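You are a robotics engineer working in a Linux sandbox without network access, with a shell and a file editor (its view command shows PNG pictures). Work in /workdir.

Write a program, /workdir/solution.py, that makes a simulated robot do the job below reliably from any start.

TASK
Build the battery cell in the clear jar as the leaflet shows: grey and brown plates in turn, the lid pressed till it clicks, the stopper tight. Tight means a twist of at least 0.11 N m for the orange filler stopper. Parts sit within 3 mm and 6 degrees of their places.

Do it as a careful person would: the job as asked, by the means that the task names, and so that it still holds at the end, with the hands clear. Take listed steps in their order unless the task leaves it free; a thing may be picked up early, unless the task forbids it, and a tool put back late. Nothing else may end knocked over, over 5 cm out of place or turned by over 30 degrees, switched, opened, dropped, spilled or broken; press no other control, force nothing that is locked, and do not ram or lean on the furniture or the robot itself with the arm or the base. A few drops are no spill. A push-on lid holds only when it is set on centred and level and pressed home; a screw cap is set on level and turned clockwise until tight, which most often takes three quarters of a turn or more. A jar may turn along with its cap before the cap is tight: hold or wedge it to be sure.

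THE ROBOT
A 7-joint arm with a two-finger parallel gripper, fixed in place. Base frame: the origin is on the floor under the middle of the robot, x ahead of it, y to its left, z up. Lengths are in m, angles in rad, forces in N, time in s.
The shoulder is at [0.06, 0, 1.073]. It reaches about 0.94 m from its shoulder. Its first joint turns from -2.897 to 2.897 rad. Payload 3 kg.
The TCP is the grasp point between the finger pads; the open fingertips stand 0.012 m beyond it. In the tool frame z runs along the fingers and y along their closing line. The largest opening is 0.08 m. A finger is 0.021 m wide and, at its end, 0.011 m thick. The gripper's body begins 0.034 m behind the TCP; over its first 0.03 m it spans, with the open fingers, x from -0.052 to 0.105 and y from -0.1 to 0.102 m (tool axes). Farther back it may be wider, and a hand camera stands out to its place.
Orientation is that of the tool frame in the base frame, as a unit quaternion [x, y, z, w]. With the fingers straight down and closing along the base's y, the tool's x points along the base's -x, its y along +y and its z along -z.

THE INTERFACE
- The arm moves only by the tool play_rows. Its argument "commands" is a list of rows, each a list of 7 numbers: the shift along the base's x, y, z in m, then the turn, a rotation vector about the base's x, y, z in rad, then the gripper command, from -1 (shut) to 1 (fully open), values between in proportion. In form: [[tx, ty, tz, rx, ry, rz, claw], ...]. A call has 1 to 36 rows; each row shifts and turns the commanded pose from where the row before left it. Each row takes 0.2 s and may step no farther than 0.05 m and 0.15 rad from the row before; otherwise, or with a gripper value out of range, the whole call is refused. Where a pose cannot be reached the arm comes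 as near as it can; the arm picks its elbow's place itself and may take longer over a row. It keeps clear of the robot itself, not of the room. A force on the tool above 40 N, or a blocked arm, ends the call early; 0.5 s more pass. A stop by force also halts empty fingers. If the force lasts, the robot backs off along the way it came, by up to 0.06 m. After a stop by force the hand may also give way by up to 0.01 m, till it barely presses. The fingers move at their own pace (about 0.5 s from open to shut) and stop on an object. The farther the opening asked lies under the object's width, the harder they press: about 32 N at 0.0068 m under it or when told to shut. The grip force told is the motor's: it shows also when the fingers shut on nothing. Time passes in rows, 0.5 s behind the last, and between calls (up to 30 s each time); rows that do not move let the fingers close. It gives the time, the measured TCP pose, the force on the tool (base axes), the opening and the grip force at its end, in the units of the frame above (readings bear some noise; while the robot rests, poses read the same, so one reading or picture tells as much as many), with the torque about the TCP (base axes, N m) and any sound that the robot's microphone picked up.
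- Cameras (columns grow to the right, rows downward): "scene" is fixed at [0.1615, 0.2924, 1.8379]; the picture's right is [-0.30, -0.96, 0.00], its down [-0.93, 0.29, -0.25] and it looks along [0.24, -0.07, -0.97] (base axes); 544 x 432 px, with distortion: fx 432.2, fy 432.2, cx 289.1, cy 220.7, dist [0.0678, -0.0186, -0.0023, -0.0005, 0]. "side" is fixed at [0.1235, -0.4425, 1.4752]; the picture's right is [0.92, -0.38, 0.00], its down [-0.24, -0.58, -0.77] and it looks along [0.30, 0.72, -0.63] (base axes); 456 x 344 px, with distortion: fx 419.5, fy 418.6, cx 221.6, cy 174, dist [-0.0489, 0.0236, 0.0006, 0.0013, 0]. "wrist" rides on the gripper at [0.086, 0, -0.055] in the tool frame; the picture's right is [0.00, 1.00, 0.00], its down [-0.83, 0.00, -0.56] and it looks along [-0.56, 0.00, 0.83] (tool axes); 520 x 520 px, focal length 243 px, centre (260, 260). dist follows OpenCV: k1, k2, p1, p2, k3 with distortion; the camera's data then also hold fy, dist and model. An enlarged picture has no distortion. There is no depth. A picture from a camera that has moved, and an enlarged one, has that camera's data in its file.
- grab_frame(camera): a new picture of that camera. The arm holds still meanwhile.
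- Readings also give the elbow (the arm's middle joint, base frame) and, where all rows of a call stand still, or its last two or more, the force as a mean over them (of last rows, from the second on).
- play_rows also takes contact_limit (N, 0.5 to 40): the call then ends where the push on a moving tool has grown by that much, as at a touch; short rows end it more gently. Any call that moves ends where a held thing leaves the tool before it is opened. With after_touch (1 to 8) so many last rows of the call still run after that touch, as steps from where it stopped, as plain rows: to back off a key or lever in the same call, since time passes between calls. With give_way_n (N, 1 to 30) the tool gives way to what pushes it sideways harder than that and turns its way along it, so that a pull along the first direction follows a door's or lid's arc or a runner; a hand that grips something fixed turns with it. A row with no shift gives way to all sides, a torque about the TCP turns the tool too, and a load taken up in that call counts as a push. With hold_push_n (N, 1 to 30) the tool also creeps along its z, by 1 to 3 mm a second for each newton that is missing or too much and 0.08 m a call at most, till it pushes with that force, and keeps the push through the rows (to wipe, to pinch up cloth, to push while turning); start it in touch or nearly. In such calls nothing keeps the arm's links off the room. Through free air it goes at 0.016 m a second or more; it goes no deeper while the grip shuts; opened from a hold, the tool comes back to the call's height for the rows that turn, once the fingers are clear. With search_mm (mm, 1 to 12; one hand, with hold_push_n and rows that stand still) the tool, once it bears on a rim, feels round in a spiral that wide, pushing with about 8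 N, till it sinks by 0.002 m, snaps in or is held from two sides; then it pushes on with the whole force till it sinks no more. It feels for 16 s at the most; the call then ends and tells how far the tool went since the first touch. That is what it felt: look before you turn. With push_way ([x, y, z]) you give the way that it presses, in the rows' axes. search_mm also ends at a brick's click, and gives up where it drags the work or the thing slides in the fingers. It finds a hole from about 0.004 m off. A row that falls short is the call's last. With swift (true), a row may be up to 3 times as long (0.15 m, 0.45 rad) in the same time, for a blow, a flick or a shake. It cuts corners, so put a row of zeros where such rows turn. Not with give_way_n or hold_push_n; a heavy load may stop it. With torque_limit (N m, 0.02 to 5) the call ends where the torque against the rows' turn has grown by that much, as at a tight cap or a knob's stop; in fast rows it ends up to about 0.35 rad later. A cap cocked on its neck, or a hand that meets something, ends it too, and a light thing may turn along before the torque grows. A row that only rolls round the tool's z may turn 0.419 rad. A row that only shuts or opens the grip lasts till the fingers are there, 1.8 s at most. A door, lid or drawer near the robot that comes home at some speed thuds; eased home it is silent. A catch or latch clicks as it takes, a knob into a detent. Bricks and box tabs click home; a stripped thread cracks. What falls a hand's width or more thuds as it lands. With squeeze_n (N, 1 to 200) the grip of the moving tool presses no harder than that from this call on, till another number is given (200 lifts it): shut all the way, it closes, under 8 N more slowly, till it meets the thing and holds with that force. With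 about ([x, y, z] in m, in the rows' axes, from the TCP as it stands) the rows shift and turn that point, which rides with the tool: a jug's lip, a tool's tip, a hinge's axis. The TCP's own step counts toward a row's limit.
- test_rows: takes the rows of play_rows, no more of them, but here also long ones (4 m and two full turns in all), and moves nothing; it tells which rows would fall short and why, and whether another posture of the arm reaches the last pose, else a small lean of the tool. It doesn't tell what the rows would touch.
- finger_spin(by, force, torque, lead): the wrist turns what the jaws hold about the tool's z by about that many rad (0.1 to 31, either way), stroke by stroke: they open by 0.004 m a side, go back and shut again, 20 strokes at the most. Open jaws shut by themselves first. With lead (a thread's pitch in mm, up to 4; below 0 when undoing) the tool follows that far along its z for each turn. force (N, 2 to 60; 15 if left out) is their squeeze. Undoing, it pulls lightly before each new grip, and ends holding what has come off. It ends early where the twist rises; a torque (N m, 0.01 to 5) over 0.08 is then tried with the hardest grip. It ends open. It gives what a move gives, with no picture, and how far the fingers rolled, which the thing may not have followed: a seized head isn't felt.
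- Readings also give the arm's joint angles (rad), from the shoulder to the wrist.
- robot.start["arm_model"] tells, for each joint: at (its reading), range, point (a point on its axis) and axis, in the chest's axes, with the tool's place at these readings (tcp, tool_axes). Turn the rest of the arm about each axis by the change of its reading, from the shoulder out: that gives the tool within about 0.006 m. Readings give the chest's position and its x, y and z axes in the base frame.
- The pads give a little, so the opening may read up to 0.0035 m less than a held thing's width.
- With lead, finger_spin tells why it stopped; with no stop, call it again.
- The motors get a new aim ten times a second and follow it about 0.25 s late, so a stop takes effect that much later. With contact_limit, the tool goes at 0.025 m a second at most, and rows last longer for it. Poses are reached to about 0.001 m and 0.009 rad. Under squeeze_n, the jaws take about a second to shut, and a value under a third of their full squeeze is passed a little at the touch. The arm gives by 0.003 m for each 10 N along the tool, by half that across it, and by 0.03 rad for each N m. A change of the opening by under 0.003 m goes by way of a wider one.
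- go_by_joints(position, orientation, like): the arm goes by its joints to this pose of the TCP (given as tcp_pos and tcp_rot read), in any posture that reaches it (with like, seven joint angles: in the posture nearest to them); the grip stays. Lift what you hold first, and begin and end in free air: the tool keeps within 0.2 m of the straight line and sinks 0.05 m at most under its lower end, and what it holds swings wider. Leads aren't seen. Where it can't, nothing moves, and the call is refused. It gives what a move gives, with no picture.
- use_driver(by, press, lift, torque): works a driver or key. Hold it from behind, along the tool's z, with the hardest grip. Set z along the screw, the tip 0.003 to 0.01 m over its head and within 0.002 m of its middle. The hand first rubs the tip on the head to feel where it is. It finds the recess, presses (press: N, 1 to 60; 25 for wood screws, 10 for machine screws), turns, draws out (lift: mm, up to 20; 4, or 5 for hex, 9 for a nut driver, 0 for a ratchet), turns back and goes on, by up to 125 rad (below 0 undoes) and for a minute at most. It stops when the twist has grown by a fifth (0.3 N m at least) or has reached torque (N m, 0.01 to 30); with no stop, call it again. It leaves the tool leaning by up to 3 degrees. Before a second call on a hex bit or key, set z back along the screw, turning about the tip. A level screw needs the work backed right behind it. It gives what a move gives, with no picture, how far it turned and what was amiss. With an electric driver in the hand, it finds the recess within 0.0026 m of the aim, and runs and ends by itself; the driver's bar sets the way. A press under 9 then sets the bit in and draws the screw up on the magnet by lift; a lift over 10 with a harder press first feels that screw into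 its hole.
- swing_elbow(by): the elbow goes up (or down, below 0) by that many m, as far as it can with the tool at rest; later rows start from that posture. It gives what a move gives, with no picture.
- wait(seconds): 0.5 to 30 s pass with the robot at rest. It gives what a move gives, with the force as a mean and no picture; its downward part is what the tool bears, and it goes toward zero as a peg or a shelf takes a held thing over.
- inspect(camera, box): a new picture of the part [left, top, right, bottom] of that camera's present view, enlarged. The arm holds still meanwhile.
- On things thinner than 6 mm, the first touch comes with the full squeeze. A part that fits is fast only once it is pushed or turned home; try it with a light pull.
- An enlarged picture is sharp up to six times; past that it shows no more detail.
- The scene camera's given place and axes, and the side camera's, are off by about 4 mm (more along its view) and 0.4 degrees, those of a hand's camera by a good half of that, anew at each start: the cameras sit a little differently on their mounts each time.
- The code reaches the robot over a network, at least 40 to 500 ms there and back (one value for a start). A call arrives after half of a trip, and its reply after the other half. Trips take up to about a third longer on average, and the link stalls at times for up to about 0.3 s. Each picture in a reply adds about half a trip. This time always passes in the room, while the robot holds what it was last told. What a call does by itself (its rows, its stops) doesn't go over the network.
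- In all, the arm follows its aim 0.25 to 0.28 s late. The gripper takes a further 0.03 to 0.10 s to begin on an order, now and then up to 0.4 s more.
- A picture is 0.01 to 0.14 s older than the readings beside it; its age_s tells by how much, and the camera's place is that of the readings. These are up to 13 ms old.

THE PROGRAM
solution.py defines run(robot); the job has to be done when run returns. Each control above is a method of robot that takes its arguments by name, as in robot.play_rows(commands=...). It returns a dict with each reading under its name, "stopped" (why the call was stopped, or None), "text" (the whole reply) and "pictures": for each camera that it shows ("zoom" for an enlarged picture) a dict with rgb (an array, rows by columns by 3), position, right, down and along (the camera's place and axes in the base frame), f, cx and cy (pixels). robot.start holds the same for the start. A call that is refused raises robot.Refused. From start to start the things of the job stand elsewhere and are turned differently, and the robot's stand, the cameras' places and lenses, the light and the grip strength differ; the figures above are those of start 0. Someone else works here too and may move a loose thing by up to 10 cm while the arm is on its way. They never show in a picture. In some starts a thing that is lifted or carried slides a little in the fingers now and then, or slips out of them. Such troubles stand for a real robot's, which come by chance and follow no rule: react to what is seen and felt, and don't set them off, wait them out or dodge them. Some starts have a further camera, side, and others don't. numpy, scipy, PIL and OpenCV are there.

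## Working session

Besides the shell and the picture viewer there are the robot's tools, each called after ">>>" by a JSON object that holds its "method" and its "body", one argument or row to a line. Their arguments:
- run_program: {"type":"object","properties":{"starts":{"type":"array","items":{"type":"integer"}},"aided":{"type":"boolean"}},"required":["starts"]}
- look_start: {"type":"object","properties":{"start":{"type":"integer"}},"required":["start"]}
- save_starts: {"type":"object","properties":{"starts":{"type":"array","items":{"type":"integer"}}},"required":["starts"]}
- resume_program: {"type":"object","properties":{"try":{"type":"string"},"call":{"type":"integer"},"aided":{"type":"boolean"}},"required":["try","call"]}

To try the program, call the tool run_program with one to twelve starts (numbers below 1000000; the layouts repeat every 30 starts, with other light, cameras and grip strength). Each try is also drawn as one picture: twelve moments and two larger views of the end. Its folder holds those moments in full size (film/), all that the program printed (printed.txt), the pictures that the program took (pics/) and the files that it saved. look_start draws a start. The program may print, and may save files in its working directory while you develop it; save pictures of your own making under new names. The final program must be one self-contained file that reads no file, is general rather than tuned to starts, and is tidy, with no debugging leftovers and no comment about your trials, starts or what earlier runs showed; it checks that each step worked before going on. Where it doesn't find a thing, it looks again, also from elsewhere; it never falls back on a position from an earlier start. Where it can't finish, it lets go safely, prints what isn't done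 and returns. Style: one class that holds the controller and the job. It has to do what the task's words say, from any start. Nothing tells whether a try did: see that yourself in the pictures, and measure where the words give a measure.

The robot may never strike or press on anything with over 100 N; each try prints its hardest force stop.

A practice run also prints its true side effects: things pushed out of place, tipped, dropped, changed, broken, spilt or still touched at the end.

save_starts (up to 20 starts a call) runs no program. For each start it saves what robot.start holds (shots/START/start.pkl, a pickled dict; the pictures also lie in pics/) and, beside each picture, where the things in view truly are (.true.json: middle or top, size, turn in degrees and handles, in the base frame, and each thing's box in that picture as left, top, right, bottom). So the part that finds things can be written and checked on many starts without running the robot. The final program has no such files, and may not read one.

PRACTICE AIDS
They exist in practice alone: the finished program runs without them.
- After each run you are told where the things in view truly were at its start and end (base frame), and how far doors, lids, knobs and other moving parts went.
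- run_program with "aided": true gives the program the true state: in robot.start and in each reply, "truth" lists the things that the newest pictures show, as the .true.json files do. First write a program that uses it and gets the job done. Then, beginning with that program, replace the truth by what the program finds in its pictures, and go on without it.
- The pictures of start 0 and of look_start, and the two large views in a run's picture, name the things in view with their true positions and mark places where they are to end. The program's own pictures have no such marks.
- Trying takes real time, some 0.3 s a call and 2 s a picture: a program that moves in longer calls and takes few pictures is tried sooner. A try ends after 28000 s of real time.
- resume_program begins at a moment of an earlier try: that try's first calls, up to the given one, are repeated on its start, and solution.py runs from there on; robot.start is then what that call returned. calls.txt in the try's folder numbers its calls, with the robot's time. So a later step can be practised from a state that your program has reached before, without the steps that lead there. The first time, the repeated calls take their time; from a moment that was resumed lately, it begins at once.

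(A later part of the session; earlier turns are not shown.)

>>> {"method": "run_program", "body": {
  "starts": [403,404,405,406,407,408,409,410,411,412,413,414]
}}

```text
start 403: the program ran to its end; ended at 633 s after 267 calls; force stops 0; side effects: none; picture: runs/062_start403/film.png
truly, at the start (base frame, m): grey negative plate middle [0.397, 0.517, 0.794], turned -87.0 degrees; grey negative plate middle [0.437, 0.519, 0.794], turned -87.0 degrees; grey negative plate middle [0.477, 0.521, 0.794], turned -87.0 degrees; grey negative plate middle [0.517, 0.523, 0.794], turned -87.0 degrees; grey negative plate middle [0.557, 0.525, 0.794], turned -87.0 degrees; long post strap middle [0.518, 0.63, 0.758], turned -66.0 degrees; brown positive plate middle [0.432, 0.026, 0.794], turned -93.0 degrees; brown positive plate middle [0.472, 0.023, 0.794], turned -93.0 degrees; brown positive plate middle [0.512, 0.021, 0.794], turned -93.0 degrees; brown positive plate middle [0.552, 0.019, 0.794], turned -93.0 degrees; short post strap middle [0.407, 0.181, 0.758], turned -149.0 degrees; black cell lid middle [0.666, 0.506, 0.767], turned 180.0 degrees; orange filler stopper middle [0.699, 0.079, 0.754], turned -94.0 degrees; brown plate board middle [0.492, 0.022, 0.753], turned -93.0 degrees
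truly, at the end (base frame, m): grey negative plate middle [0.542, 0.3, 0.808], turned -90.0 degrees; grey negative plate middle [0.526, 0.301, 0.808], turned -91.0 degrees; grey negative plate middle [0.51, 0.301, 0.808], turned -90.0 degrees; grey negative plate middle [0.494, 0.301, 0.808], turned -90.0 degrees; grey negative plate middle [0.478, 0.301, 0.808], turned -91.0 degrees; long post strap middle [0.511, 0.326, 0.867], turned -91.0 degrees; brown positive plate middle [0.533, 0.3, 0.808], turned -90.0 degrees; brown positive plate middle [0.518, 0.3, 0.808], turned -90.0 degrees; brown positive plate middle [0.502, 0.3, 0.808], turned -90.0 degrees; brown positive plate middle [0.486, 0.301, 0.808], turned -90.0 degrees; short post strap middle [0.51, 0.276, 0.867], turned -91.0 degrees; black cell lid middle [0.51, 0.3, 0.854], turned -91.0 degrees; orange filler stopper middle [0.51, 0.3, 0.887], turned -61.0 degrees; clear cell jar middle [0.51, 0.3, 0.792], turned -90.0 degrees
The cell is built.

start 404: the program ran to its end; ended at 595 s after 274 calls; force stops 0; side effects: none; picture: runs/062_start404/film.png
truly, at the start (base frame, m): grey negative plate middle [0.076, 0.69, 0.794], turned -55.0 degrees; grey negative plate middle [0.109, 0.713, 0.794], turned -55.0 degrees; grey negative plate middle [0.142, 0.736, 0.794], turned -55.0 degrees; grey negative plate middle [0.175, 0.758, 0.794], turned -55.0 degrees; grey negative plate middle [0.208, 0.781, 0.794], turned -55.0 degrees; long post strap middle [-0.017, 0.826, 0.758], turned -35.0 degrees; brown positive plate middle [0.434, 0.27, 0.794], turned -58.0 degrees; brown positive plate middle [0.468, 0.291, 0.794], turned -58.0 degrees; brown positive plate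 middle [0.502, 0.312, 0.794], turned -58.0 degrees; brown positive plate middle [0.536, 0.333, 0.794], turned -58.0 degrees; short post strap middle [0.518, 0.468, 0.758], turned -99.0 degrees; black cell lid middle [0.293, 0.683, 0.767], turned 37.0 degrees; orange filler stopper middle [0.142, 0.479, 0.754], turned -51.0 degrees; clear cell jar middle [0.29, 0.502, 0.792], turned -45.0 degrees
truly, at the end (base frame, m): grey negative plate middle [0.313, 0.523, 0.808], turned -45.0 degrees; grey negative plate middle [0.302, 0.513, 0.808], turned -45.0 degrees; grey negative plate middle [0.291, 0.501, 0.808], turned -45.0 degrees; grey negative plate middle [0.278, 0.49, 0.808], turned -45.0 degrees; grey negative plate middle [0.268, 0.478, 0.808], turned -45.0 degrees; long post strap middle [0.272, 0.519, 0.867], turned -45.0 degrees; brown positive plate middle [0.307, 0.518, 0.808], turned -45.0 degrees; brown positive plate middle [0.295, 0.507, 0.808], turned -45.0 degrees; brown positive plate middle [0.285, 0.495, 0.808], turned -45.0 degrees; brown positive plate middle [0.273, 0.484, 0.808], turned -45.0 degrees; short post strap middle [0.308, 0.484, 0.867], turned -46.0 degrees; black cell lid middle [0.29, 0.501, 0.854], turned -45.0 degrees; orange filler stopper middle [0.29, 0.501, 0.887], turned -5.0 degrees; clear cell jar middle [0.29, 0.501, 0.792], turned -45.0 degrees
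The cell is built.

start 405: the program ran to its end; ended at 625 s after 286 calls; force stops 0; side effects: none; picture: runs/062_start405/film.png
truly, at the start (base frame, m): grey negative plate middle [0.142, 0.73, 0.794], turned -53.0 degrees; grey negative plate middle [0.174, 0.753, 0.794], turned -53.0 degrees; grey negative plate middle [0.206, 0.777, 0.794], turned -53.0 degrees; grey negative plate middle [0.239, 0.801, 0.794], turned -53.0 degrees; grey negative plate middle [0.271, 0.825, 0.794], turned -53.0 degrees; long post strap middle [0.103, 0.6, 0.758], turned 49.0 degrees; brown positive plate middle [0.378, 0.33, 0.794], turned -21.0 degrees; brown positive plate middle [0.392, 0.368, 0.794], turned -21.0 degrees; brown positive plate middle [0.406, 0.405, 0.794], turned -21.0 degrees; brown positive plate middle [0.421, 0.442, 0.794], turned -21.0 degrees; short post strap middle [0.588, 0.388, 0.758], turned -97.0 degrees; black cell lid middle [0.384, 0.734, 0.767], turned 139.0 degrees; orange filler stopper middle [0.228, 0.513, 0.754], turned 42.0 degrees; clear cell jar middle [0.29, 0.573, 0.792], turned -45.0 degrees; brown plate board middle [0.399, 0.386, 0.753], turned -21.0 degrees; vent rest middle [0.449, 0.619, 0.748], turned -45.0 degrees
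truly, at the end (base frame, m): grey negative plate middle [0.313, 0.595, 0.808], turned -45.0 degrees; grey negative plate middle [0.302, 0.583, 0.808], turned -45.0 degrees; grey negative plate middle [0.29, 0.572, 0.808], turned -45.0 degrees; grey negative plate middle [0.279, 0.561, 0.808], turned -45.0 degrees; grey negative plate middle [0.267, 0.55, 0.808], turned -45.0 degrees; long post strap middle [0.273, 0.589, 0.867], turned -45.0 degrees; brown positive plate middle [0.307, 0.589, 0.808], turned -45.0 degrees; brown positive plate middle [0.296, 0.578, 0.808], turned -45.0 degrees; brown positive plate middle [0.285, 0.567, 0.808], turned -45.0 degrees; brown positive plate middle [0.273, 0.555, 0.808], turned -45.0 degrees; short post strap middle [0.308, 0.555, 0.867], turned -45.0 degrees; black cell lid middle [0.291, 0.572, 0.854], turned -45.0 degrees; orange filler stopper middle [0.291, 0.572, 0.887], turned 86.0 degrees; clear cell jar middle [0.29, 0.572, 0.792], turned -45.0 degrees; brown plate board middle [0.399, 0.386, 0.753], turned -21.0 degrees
The cell is built.

start 406: the program ran to its end; ended at 686 s after 319 calls; force stops 0; side effects: none; picture: runs/062_start406/film.png
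truly, at the start (base frame, m): grey negative plate middle [0.079, 0.593, 0.794], turned -44.0 degrees; grey negative plate middle [0.107, 0.622, 0.794], turned -44.0 degrees; grey negative plate middle [0.135, 0.65, 0.794], turned -44.0 degrees; grey negative plate middle [0.163, 0.679, 0.794], turned -44.0 degrees; grey negative plate middle [0.191, 0.707, 0.794], turned -44.0 degrees; long post strap middle [0.186, 0.346, 0.758], turned 75.0 degrees; brown positive plate middle [0.431, 0.285, 0.794], turned -63.0 degrees; brown positive plate middle [0.467, 0.303, 0.794], turned -63.0 degrees; brown positive plate middle [0.502, 0.322, 0.794], turned -63.0 degrees; brown positive plate middle [0.538, 0.34, 0.794], turned -63.0 degrees; short post strap middle [0.548, 0.14, 0.758], turned 105.0 degrees; black cell lid middle [0.057, 0.825, 0.767], turned 170.0 degrees; orange filler stopper middle [0.345, 0.37, 0.76], turned 99.0 degrees; clear cell jar middle [0.29, 0.431, 0.792], turned -45.0 degrees; vent rest middle [0.449, 0.477, 0.748], turned -45.0 degrees; brown plate board middle [0.484, 0.313, 0.753], turned -63.0 degrees
truly, at the end (base frame, m): grey negative plate middle [0.313, 0.453, 0.808], turned -45.0 degrees; grey negative plate middle [0.301, 0.443, 0.808], turned -45.0 degrees; grey negative plate middle [0.29, 0.431, 0.808], turned -45.0 degrees; grey negative plate middle [0.278, 0.42, 0.808], turned -45.0 degrees; grey negative plate middle [0.267, 0.409, 0.808], turned -45.0 degrees; long post strap middle [0.272, 0.449, 0.867], turned 134.0 degrees; brown positive plate middle [0.306, 0.448, 0.808], turned -45.0 degrees; brown positive plate middle [0.295, 0.437, 0.808], turned -45.0 degrees; brown positive plate middle [0.284, 0.426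, 0.808], turned -45.0 degrees; brown positive plate middle [0.272, 0.414, 0.808], turned -45.0 degrees; short post strap middle [0.306, 0.414, 0.867], turned 134.0 degrees; black cell lid middle [0.29, 0.43, 0.854], turned -45.0 degrees; orange filler stopper middle [0.289, 0.43, 0.887], turned -46.0 degrees; clear cell jar middle [0.29, 0.431, 0.792], turned -45.0 degrees; vent rest middle [0.449, 0.477, 0.748], turned -45.0 degrees
The cell is built.

start 407: the program ran to its end; ended at 591 s after 302 calls; force stops 0; side effects: none; picture: runs/062_start407/film.png
truly, at the start (base frame, m): grey negative plate middle [-0.012, 0.526, 0.794], turned -37.0 degrees; grey negative plate middle [0.012, 0.558, 0.794], turned -37.0 degrees; grey negative plate middle [0.036, 0.59, 0.794], turned -37.0 degrees; grey negative plate middle [0.06, 0.622, 0.794], turned -37.0 degrees; grey negative plate middle [0.084, 0.654, 0.794], turned -37.0 degrees; long post strap middle [0.257, 0.805, 0.758], turned -143.0 degrees; brown positive plate middle [0.314, 0.264, 0.794], turned -77.0 degrees; brown positive plate middle [0.353, 0.272, 0.794], turned -77.0 degrees; brown positive plate middle [0.392, 0.281, 0.794], turned -77.0 degrees; brown positive plate middle [0.431, 0.29, 0.794], turned -77.0 degrees; short post strap middle [0.528, 0.205, 0.758], turned 146.0 degrees; black cell lid middle [0.24, 0.659, 0.767], turned -82.0 degrees; orange filler stopper middle [0.52, 0.331, 0.754], turned -42.0 degrees; clear cell jar middle [0.219, 0.502, 0.792], turned -45.0 degrees; grey plate board middle [0.036, 0.59, 0.753], turned -37.0 degrees; brown plate board middle [0.373, 0.277, 0.753], turned -77.0 degrees
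truly, at the end (base frame, m): grey negative plate middle [0.243, 0.525, 0.808], turned -45.0 degrees; grey negative plate middle [0.231, 0.513, 0.808], turned -45.0 degrees; grey negative plate middle [0.22, 0.502, 0.808], turned -45.0 degrees; grey negative plate middle [0.209, 0.491, 0.808], turned -45.0 degrees; grey negative plate middle [0.197, 0.48, 0.808], turned -45.0 degrees; long post strap middle [0.202, 0.521, 0.867], turned -45.0 degrees; brown positive plate middle [0.238, 0.519, 0.808], turned -45.0 degrees; brown positive plate middle [0.226, 0.507, 0.808], turned -45.0 degrees; brown positive plate middle [0.215, 0.496, 0.808], turned -45.0 degrees; brown positive plate middle [0.203, 0.485, 0.808], turned -45.0 degrees; short post strap middle [0.238, 0.484, 0.867], turned 134.0 degrees; black cell lid middle [0.22, 0.502, 0.853], turned -45.0 degrees; orange filler stopper middle [0.22, 0.502, 0.887], turned 26.0 degrees; clear cell jar middle [0.22, 0.502, 0.792], turned -45.0 degrees
Trying again, as the short strap is not where it was.
The cell is built.

start 408: the program ran to its end; ended at 668 s after 322 calls; force stops 0; side effects: none; picture: runs/062_start408/film.png
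truly, at the start (base frame, m): grey negative plate middle [0.078, 0.729, 0.794], turned -36.0 degrees; grey negative plate middle [0.101, 0.761, 0.794], turned -36.0 degrees; grey negative plate middle [0.125, 0.793, 0.794], turned -36.0 degrees; grey negative plate middle [0.148, 0.826, 0.794], turned -36.0 degrees; grey negative plate middle [0.172, 0.858, 0.794], turned -36.0 degrees; long post strap middle [0.156, 0.516, 0.758], turned 39.0 degrees; brown positive plate middle [0.419, 0.395, 0.794], turned -38.0 degrees; brown positive plate middle [0.444, 0.427, 0.794], turned -38.0 degrees; brown positive plate middle [0.469, 0.458, 0.794], turned -38.0 degrees; brown positive plate middle [0.494, 0.49, 0.794], turned -38.0 degrees; short post strap middle [0.355, 0.343, 0.758], turned 159.0 degrees; black cell lid middle [0.286, 0.747, 0.767], turned 62.0 degrees; orange filler stopper middle [0.549, 0.582, 0.754], turned 34.0 degrees; clear cell jar middle [0.255, 0.608, 0.792], turned -45.0 degrees; brown plate board middle [0.456, 0.442, 0.753], turned -38.0 degrees; vent rest middle [0.414, 0.654, 0.748], turned -45.0 degrees
truly, at the end (base frame, m): grey negative plate middle [0.277, 0.631, 0.808], turned -45.0 degrees; grey negative plate middle [0.265, 0.62, 0.808], turned -45.0 degrees; grey negative plate middle [0.255, 0.608, 0.808], turned -45.0 degrees; grey negative plate middle [0.243, 0.597, 0.808], turned -45.0 degrees; grey negative plate middle [0.232, 0.586, 0.808], turned -45.0 degrees; long post strap middle [0.237, 0.626, 0.867], turned 135.0 degrees; brown positive plate middle [0.271, 0.625, 0.808], turned -45.0 degrees; brown positive plate middle [0.261, 0.613, 0.808], turned -45.0 degrees; brown positive plate middle [0.249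, 0.602, 0.808], turned -45.0 degrees; brown positive plate middle [0.237, 0.592, 0.808], turned -45.0 degrees; short post strap middle [0.272, 0.59, 0.867], turned 135.0 degrees; black cell lid middle [0.255, 0.608, 0.854], turned -45.0 degrees; orange filler stopper middle [0.255, 0.608, 0.887], turned 83.0 degrees; clear cell jar middle [0.255, 0.608, 0.792], turned -45.0 degrees
Trying again, as the short strap slipped out of the fingers.
The cell is built.

start 409: the program ran to its end; ended at 602 s after 272 calls; force stops 0; side effects: none; picture: runs/062_start409/film.png
truly, at the start (base frame, m): grey negative plate middle [0.064, 0.667, 0.794], turned -65.0 degrees; grey negative plate middle [0.1, 0.684, 0.794], turned -65.0 degrees; grey negative plate middle [0.137, 0.701, 0.794], turned -65.0 degrees; grey negative plate middle [0.173, 0.718, 0.794], turned -65.0 degrees; grey negative plate middle [0.209, 0.734, 0.794], turned -65.0 degrees; long post strap middle [-0.032, 0.614, 0.758], turned -52.0 degrees; brown positive plate middle [0.36, 0.264, 0.794], turned -38.0 degrees; brown positive plate middle [0.385, 0.295, 0.794], turned -38.0 degrees; brown positive plate middle [0.409, 0.326, 0.794], turned -38.0 degrees; brown positive plate middle [0.434, 0.358, 0.794], turned -38.0 degrees; short post strap middle [0.546, 0.515, 0.758], turned 6.0 degrees; black cell lid middle [0.358, 0.675, 0.767], turned -41.0 degrees; orange filler stopper middle [0.378, 0.583, 0.754], turned -48.0 degrees; brown plate board middle [0.397, 0.311, 0.753], turned -38.0 degrees; clear cell jar middle [0.29, 0.502, 0.792], turned -45.0 degrees; vent rest middle [0.449, 0.548, 0.748], turned -45.0 degrees
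truly, at the end (base frame, m): grey negative plate middle [0.313, 0.524, 0.808], turned -45.0 degrees; grey negative plate middle [0.302, 0.512, 0.808], turned -45.0 degrees; grey negative plate middle [0.291, 0.501, 0.808], turned -45.0 degrees; grey negative plate middle [0.279, 0.49, 0.808], turned -45.0 degrees; grey negative plate middle [0.268, 0.479, 0.808], turned -45.0 degrees; long post strap middle [0.273, 0.52, 0.867], turned -45.0 degrees; brown positive plate middle [0.308, 0.518, 0.808], turned -45.0 degrees; brown positive plate middle [0.296, 0.507, 0.808], turned -45.0 degrees; brown positive plate middle [0.285, 0.496, 0.808], turned -45.0 degrees; brown positive plate middle [0.274, 0.485, 0.808], turned -45.0 degrees; short post strap middle [0.308, 0.484, 0.867], turned -46.0 degrees; black cell lid middle [0.29, 0.502, 0.854], turned -45.0 degrees; orange filler stopper middle [0.29, 0.502, 0.887], turned -140.0 degrees; clear cell jar middle [0.29, 0.502, 0.792], turned -45.0 degrees; brown plate board middle [0.397, 0.311, 0.753], turned -38.0 degrees
The cell is built.

start 410: the program ran to its end; ended at 593 s after 278 calls; force stops 0; side effects: none; picture: runs/062_start410/film.png
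truly, at the start (base frame, m): grey negative plate middle [0.411, 0.525, 0.794], turned -105.0 degrees; grey negative plate middle [0.45, 0.514, 0.794], turned -105.0 degrees; grey negative plate middle [0.488, 0.504, 0.794], turned -105.0 degrees; grey negative plate middle [0.527, 0.493, 0.794], turned -105.0 degrees; grey negative plate middle [0.566, 0.482, 0.794], turned -105.0 degrees; long post strap middle [0.684, 0.511, 0.758], turned -149.0 degrees; brown positive plate middle [0.401, 0.046, 0.794], turned -121.0 degrees; brown positive plate middle [0.435, 0.026, 0.794], turned -121.0 degrees; brown positive plate middle [0.47, 0.006, 0.794], turned -121.0 degrees; brown positive plate middle [0.504, -0.015, 0.794], turned -121.0 degrees; short post strap middle [0.731, 0.095, 0.758], turned -84.0 degrees; black cell lid middle [0.698, 0.314, 0.767], turned 15.0 degrees; orange filler stopper middle [0.678, 0.425, 0.754], turned 96.0 degrees; grey plate board middle [0.488, 0.504, 0.753], turned -105.0 degrees; clear cell jar middle [0.51, 0.25, 0.792], turned -90.0 degrees
truly, at the end (base frame, m): grey negative plate middle [0.541, 0.25, 0.808], turned -90.0 degrees; grey negative plate middle [0.526, 0.25, 0.808], turned -90.0 degrees; grey negative plate middle [0.51, 0.25, 0.808], turned -90.0 degrees; grey negative plate middle [0.494, 0.25, 0.808], turned -90.0 degrees; grey negative plate middle [0.478, 0.25, 0.808], turned -90.0 degrees; long post strap middle [0.509, 0.275, 0.867], turned -91.0 degrees; brown positive plate middle [0.534, 0.25, 0.808], turned -90.0 degrees; brown positive plate middle [0.518, 0.251, 0.808], turned -90.0 degrees; brown positive plate middle [0.502, 0.25, 0.808], turned -90.0 degrees; brown positive plate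 middle [0.486, 0.25, 0.808], turned -90.0 degrees; short post strap middle [0.509, 0.226, 0.867], turned -90.0 degrees; black cell lid middle [0.509, 0.25, 0.854], turned -90.0 degrees; orange filler stopper middle [0.509, 0.25, 0.887], turned 107.0 degrees; clear cell jar middle [0.51, 0.25, 0.792], turned -90.0 degrees; brown plate board middle [0.453, 0.016, 0.753], turned -121.0 degrees
The cell is built.

start 411: the program ran to its end; ended at 631 s after 283 calls; force stops 0; side effects: none; picture: runs/062_start411/film.png
truly, at the start (base frame, m): grey negative plate middle [0.481, 0.519, 0.794], turned -109.0 degrees; grey negative plate middle [0.519, 0.506, 0.794], turned -109.0 degrees; grey negative plate middle [0.557, 0.493, 0.794], turned -109.0 degrees; grey negative plate middle [0.595, 0.481, 0.794], turned -109.0 degrees; grey negative plate middle [0.632, 0.468, 0.794], turned -109.0 degrees; long post strap middle [0.742, 0.553, 0.758], turned -33.0 degrees; brown positive plate middle [0.592, 0.06, 0.794], turned -75.0 degrees; brown positive plate middle [0.631, 0.07, 0.794], turned -75.0 degrees; brown positive plate middle [0.669, 0.08, 0.794], turned -75.0 degrees; brown positive plate middle [0.708, 0.09, 0.794], turned -75.0 degrees; short post strap middle [0.418, 0.027, 0.758], turned 167.0 degrees; black cell lid middle [0.747, 0.393, 0.767], turned 2.0 degrees; orange filler stopper middle [0.432, 0.288, 0.754], turned -141.0 degrees; grey plate board middle [0.557, 0.493, 0.753], turned -109.0 degrees
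truly, at the end (base frame, m): grey negative plate middle [0.592, 0.301, 0.808], turned -90.0 degrees; grey negative plate middle [0.576, 0.301, 0.808], turned -90.0 degrees; grey negative plate middle [0.559, 0.301, 0.808], turned -90.0 degrees; grey negative plate middle [0.543, 0.301, 0.808], turned -90.0 degrees; grey negative plate middle [0.527, 0.301, 0.808], turned -90.0 degrees; long post strap middle [0.56, 0.326, 0.867], turned -90.0 degrees; brown positive plate middle [0.584, 0.3, 0.808], turned -90.0 degrees; brown positive plate middle [0.567, 0.3, 0.808], turned -90.0 degrees; brown positive plate middle [0.552, 0.3, 0.808], turned -90.0 degrees; brown positive plate middle [0.536, 0.301, 0.808], turned -90.0 degrees; short post strap middle [0.56, 0.276, 0.867], turned -92.0 degrees; black cell lid middle [0.559, 0.301, 0.854], turned -90.0 degrees; orange filler stopper middle [0.559, 0.301, 0.887], turned -76.0 degrees; clear cell jar middle [0.56, 0.3, 0.792], turned -90.0 degrees
The cell is built.

start 412: the program ran to its end; ended at 593 s after 279 calls; force stops 0; side effects: none; picture: runs/062_start412/film.png
truly, at the start (base frame, m): grey negative plate middle [0.064, 0.541, 0.794], turned -56.0 degrees; grey negative plate middle [0.097, 0.563, 0.794], turned -56.0 degrees; grey negative plate middle [0.131, 0.586, 0.794], turned -56.0 degrees; grey negative plate middle [0.164, 0.608, 0.794], turned -56.0 degrees; grey negative plate middle [0.197, 0.63, 0.794], turned -56.0 degrees; long post strap middle [0.285, 0.736, 0.758], turned -68.0 degrees; brown positive plate middle [0.432, 0.198, 0.794], turned -57.0 degrees; brown positive plate middle [0.466, 0.22, 0.794], turned -57.0 degrees; brown positive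 plate middle [0.499, 0.243, 0.794], turned -57.0 degrees; brown positive plate middle [0.532, 0.265, 0.794], turned -57.0 degrees; short post strap middle [0.578, 0.417, 0.758], turned -89.0 degrees; black cell lid middle [0.36, 0.646, 0.767], turned 46.0 degrees; orange filler stopper middle [0.277, 0.549, 0.754], turned -75.0 degrees; clear cell jar middle [0.325, 0.467, 0.792], turned -45.0 degrees; vent rest middle [0.484, 0.513, 0.748], turned -45.0 degrees; brown plate board middle [0.482, 0.232, 0.753], turned -57.0 degrees
truly, at the end (base frame, m): grey negative plate middle [0.349, 0.489, 0.808], turned -45.0 degrees; grey negative plate middle [0.337, 0.477, 0.808], turned -45.0 degrees; grey negative plate middle [0.326, 0.466, 0.808], turned -45.0 degrees; grey negative plate middle [0.314, 0.455, 0.808], turned -45.0 degrees; grey negative plate middle [0.303, 0.444, 0.808], turned -45.0 degrees; long post strap middle [0.308, 0.485, 0.867], turned -45.0 degrees; brown positive plate middle [0.342, 0.483, 0.808], turned -45.0 degrees; brown positive plate middle [0.331, 0.472, 0.808], turned -45.0 degrees; brown positive plate middle [0.319, 0.462, 0.808], turned -45.0 degrees; brown positive plate middle [0.308, 0.45, 0.808], turned -45.0 degrees; short post strap middle [0.342, 0.449, 0.867], turned -46.0 degrees; black cell lid middle [0.326, 0.467, 0.854], turned -45.0 degrees; orange filler stopper middle [0.326, 0.467, 0.887], turned 125.0 degrees; clear cell jar middle [0.325, 0.467, 0.792], turned -45.0 degrees
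The cell is built.

start 413: the program ran to its end; ended at 558 s after 296 calls; force stops 0; side effects: none; picture: runs/062_start413/film.png
truly, at the start (base frame, m): grey negative plate middle [0.047, 0.531, 0.794], turned -59.0 degrees; grey negative plate middle [0.081, 0.552, 0.794], turned -59.0 degrees; grey negative plate middle [0.116, 0.573, 0.794], turned -59.0 degrees; grey negative plate middle [0.15, 0.593, 0.794], turned -59.0 degrees; grey negative plate middle [0.184, 0.614, 0.794], turned -59.0 degrees; long post strap middle [0.166, 0.839, 0.758], turned 154.0 degrees; brown positive plate middle [0.47, 0.319, 0.794], turned -25.0 degrees; brown positive plate middle [0.487, 0.355, 0.794], turned -25.0 degrees; brown positive plate middle [0.504, 0.391, 0.794], turned -25.0 degrees; brown positive plate middle [0.521, 0.427, 0.794], turned -25.0 degrees; short post strap middle [0.265, 0.338, 0.758], turned 88.0 degrees; black cell lid middle [0.325, 0.624, 0.767], turned 123.0 degrees; orange filler stopper middle [0.384, 0.252, 0.754], turned 44.0 degrees; clear cell jar middle [0.255, 0.467, 0.792], turned -45.0 degrees; vent rest middle [0.414, 0.513, 0.748], turned -45.0 degrees; brown plate board middle [0.496, 0.373, 0.753], turned -25.0 degrees
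truly, at the end (base frame, m): grey negative plate middle [0.277, 0.489, 0.808], turned -45.0 degrees; grey negative plate middle [0.266, 0.477, 0.808], turned -45.0 degrees; grey negative plate middle [0.255, 0.466, 0.808], turned -45.0 degrees; grey negative plate middle [0.243, 0.455, 0.808], turned -45.0 degrees; grey negative plate middle [0.232, 0.443, 0.808], turned -45.0 degrees; long post strap middle [0.237, 0.485, 0.867], turned 135.0 degrees; brown positive plate middle [0.272, 0.484, 0.808], turned -45.0 degrees; brown positive plate middle [0.26, 0.473, 0.808], turned -45.0 degrees; brown positive plate middle [0.249, 0.461, 0.808], turned -45.0 degrees; brown positive plate middle [0.237, 0.45, 0.808], turned -45.0 degrees; short post strap middle [0.272, 0.45, 0.867], turned 135.0 degrees; black cell lid middle [0.255, 0.467, 0.854], turned -45.0 degrees; orange filler stopper middle [0.255, 0.467, 0.887], turned 110.0 degrees; clear cell jar middle [0.255, 0.466, 0.792], turned -45.0 degrees; grey plate board middle [0.116, 0.573, 0.753], turned -59.0 degrees
The cell is built.

start 414: the program ran to its end; ended at 694 s after 308 calls; force stops 0; side effects: none; picture: runs/062_start414/film.png
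truly, at the start (base frame, m): grey negative plate middle [0.419, 0.484, 0.794], turned -103.0 degrees; grey negative plate middle [0.458, 0.475, 0.794], turned -103.0 degrees; grey negative plate middle [0.497, 0.466, 0.794], turned -103.0 degrees; grey negative plate middle [0.536, 0.457, 0.794], turned -103.0 degrees; grey negative plate middle [0.575, 0.448, 0.794], turned -103.0 degrees; long post strap middle [0.595, 0.335, 0.758], turned 90.0 degrees; brown positive plate middle [0.65, -0.026, 0.794], turned -89.0 degrees; brown positive plate middle [0.69, -0.025, 0.794], turned -89.0 degrees; brown positive plate middle [0.73, -0.025, 0.794], turned -89.0 degrees; brown positive plate middle [0.77, -0.025, 0.794], turned -89.0 degrees; short post strap middle [0.57, -0.078, 0.758], turned 125.0 degrees; black cell lid middle [0.728, 0.292, 0.767], turned 45.0 degrees; orange filler stopper middle [0.424, 0.344, 0.754], turned 35.0 degrees; grey plate board middle [0.497, 0.466, 0.753], turned -103.0 degrees; clear cell jar middle [0.56, 0.2, 0.792], turned -90.0 degrees
truly, at the end (base frame, m): grey negative plate middle [0.592, 0.2, 0.808], turned -90.0 degrees; grey negative plate middle [0.576, 0.199, 0.808], turned -90.0 degrees; grey negative plate middle [0.56, 0.2, 0.808], turned -90.0 degrees; grey negative plate middle [0.545, 0.2, 0.808], turned -90.0 degrees; grey negative plate middle [0.529, 0.2, 0.808], turned -90.0 degrees; long post strap middle [0.561, 0.225, 0.867], turned 90.0 degrees; brown positive plate middle [0.585, 0.2, 0.808], turned -90.0 degrees; brown positive plate middle [0.568, 0.2, 0.808], turned -90.0 degrees; brown positive plate middle [0.553, 0.2, 0.808], turned -90.0 degrees; brown positive plate middle [0.536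, 0.2, 0.808], turned -90.0 degrees; short post strap middle [0.56, 0.176, 0.867], turned 90.0 degrees; black cell lid middle [0.561, 0.2, 0.854], turned -90.0 degrees; orange filler stopper middle [0.561, 0.2, 0.887], turned 38.0 degrees; clear cell jar middle [0.56, 0.2, 0.792], turned -90.0 degrees
Trying again, as the grey plate 2 slipped out of the fingers.
The cell is built.
```

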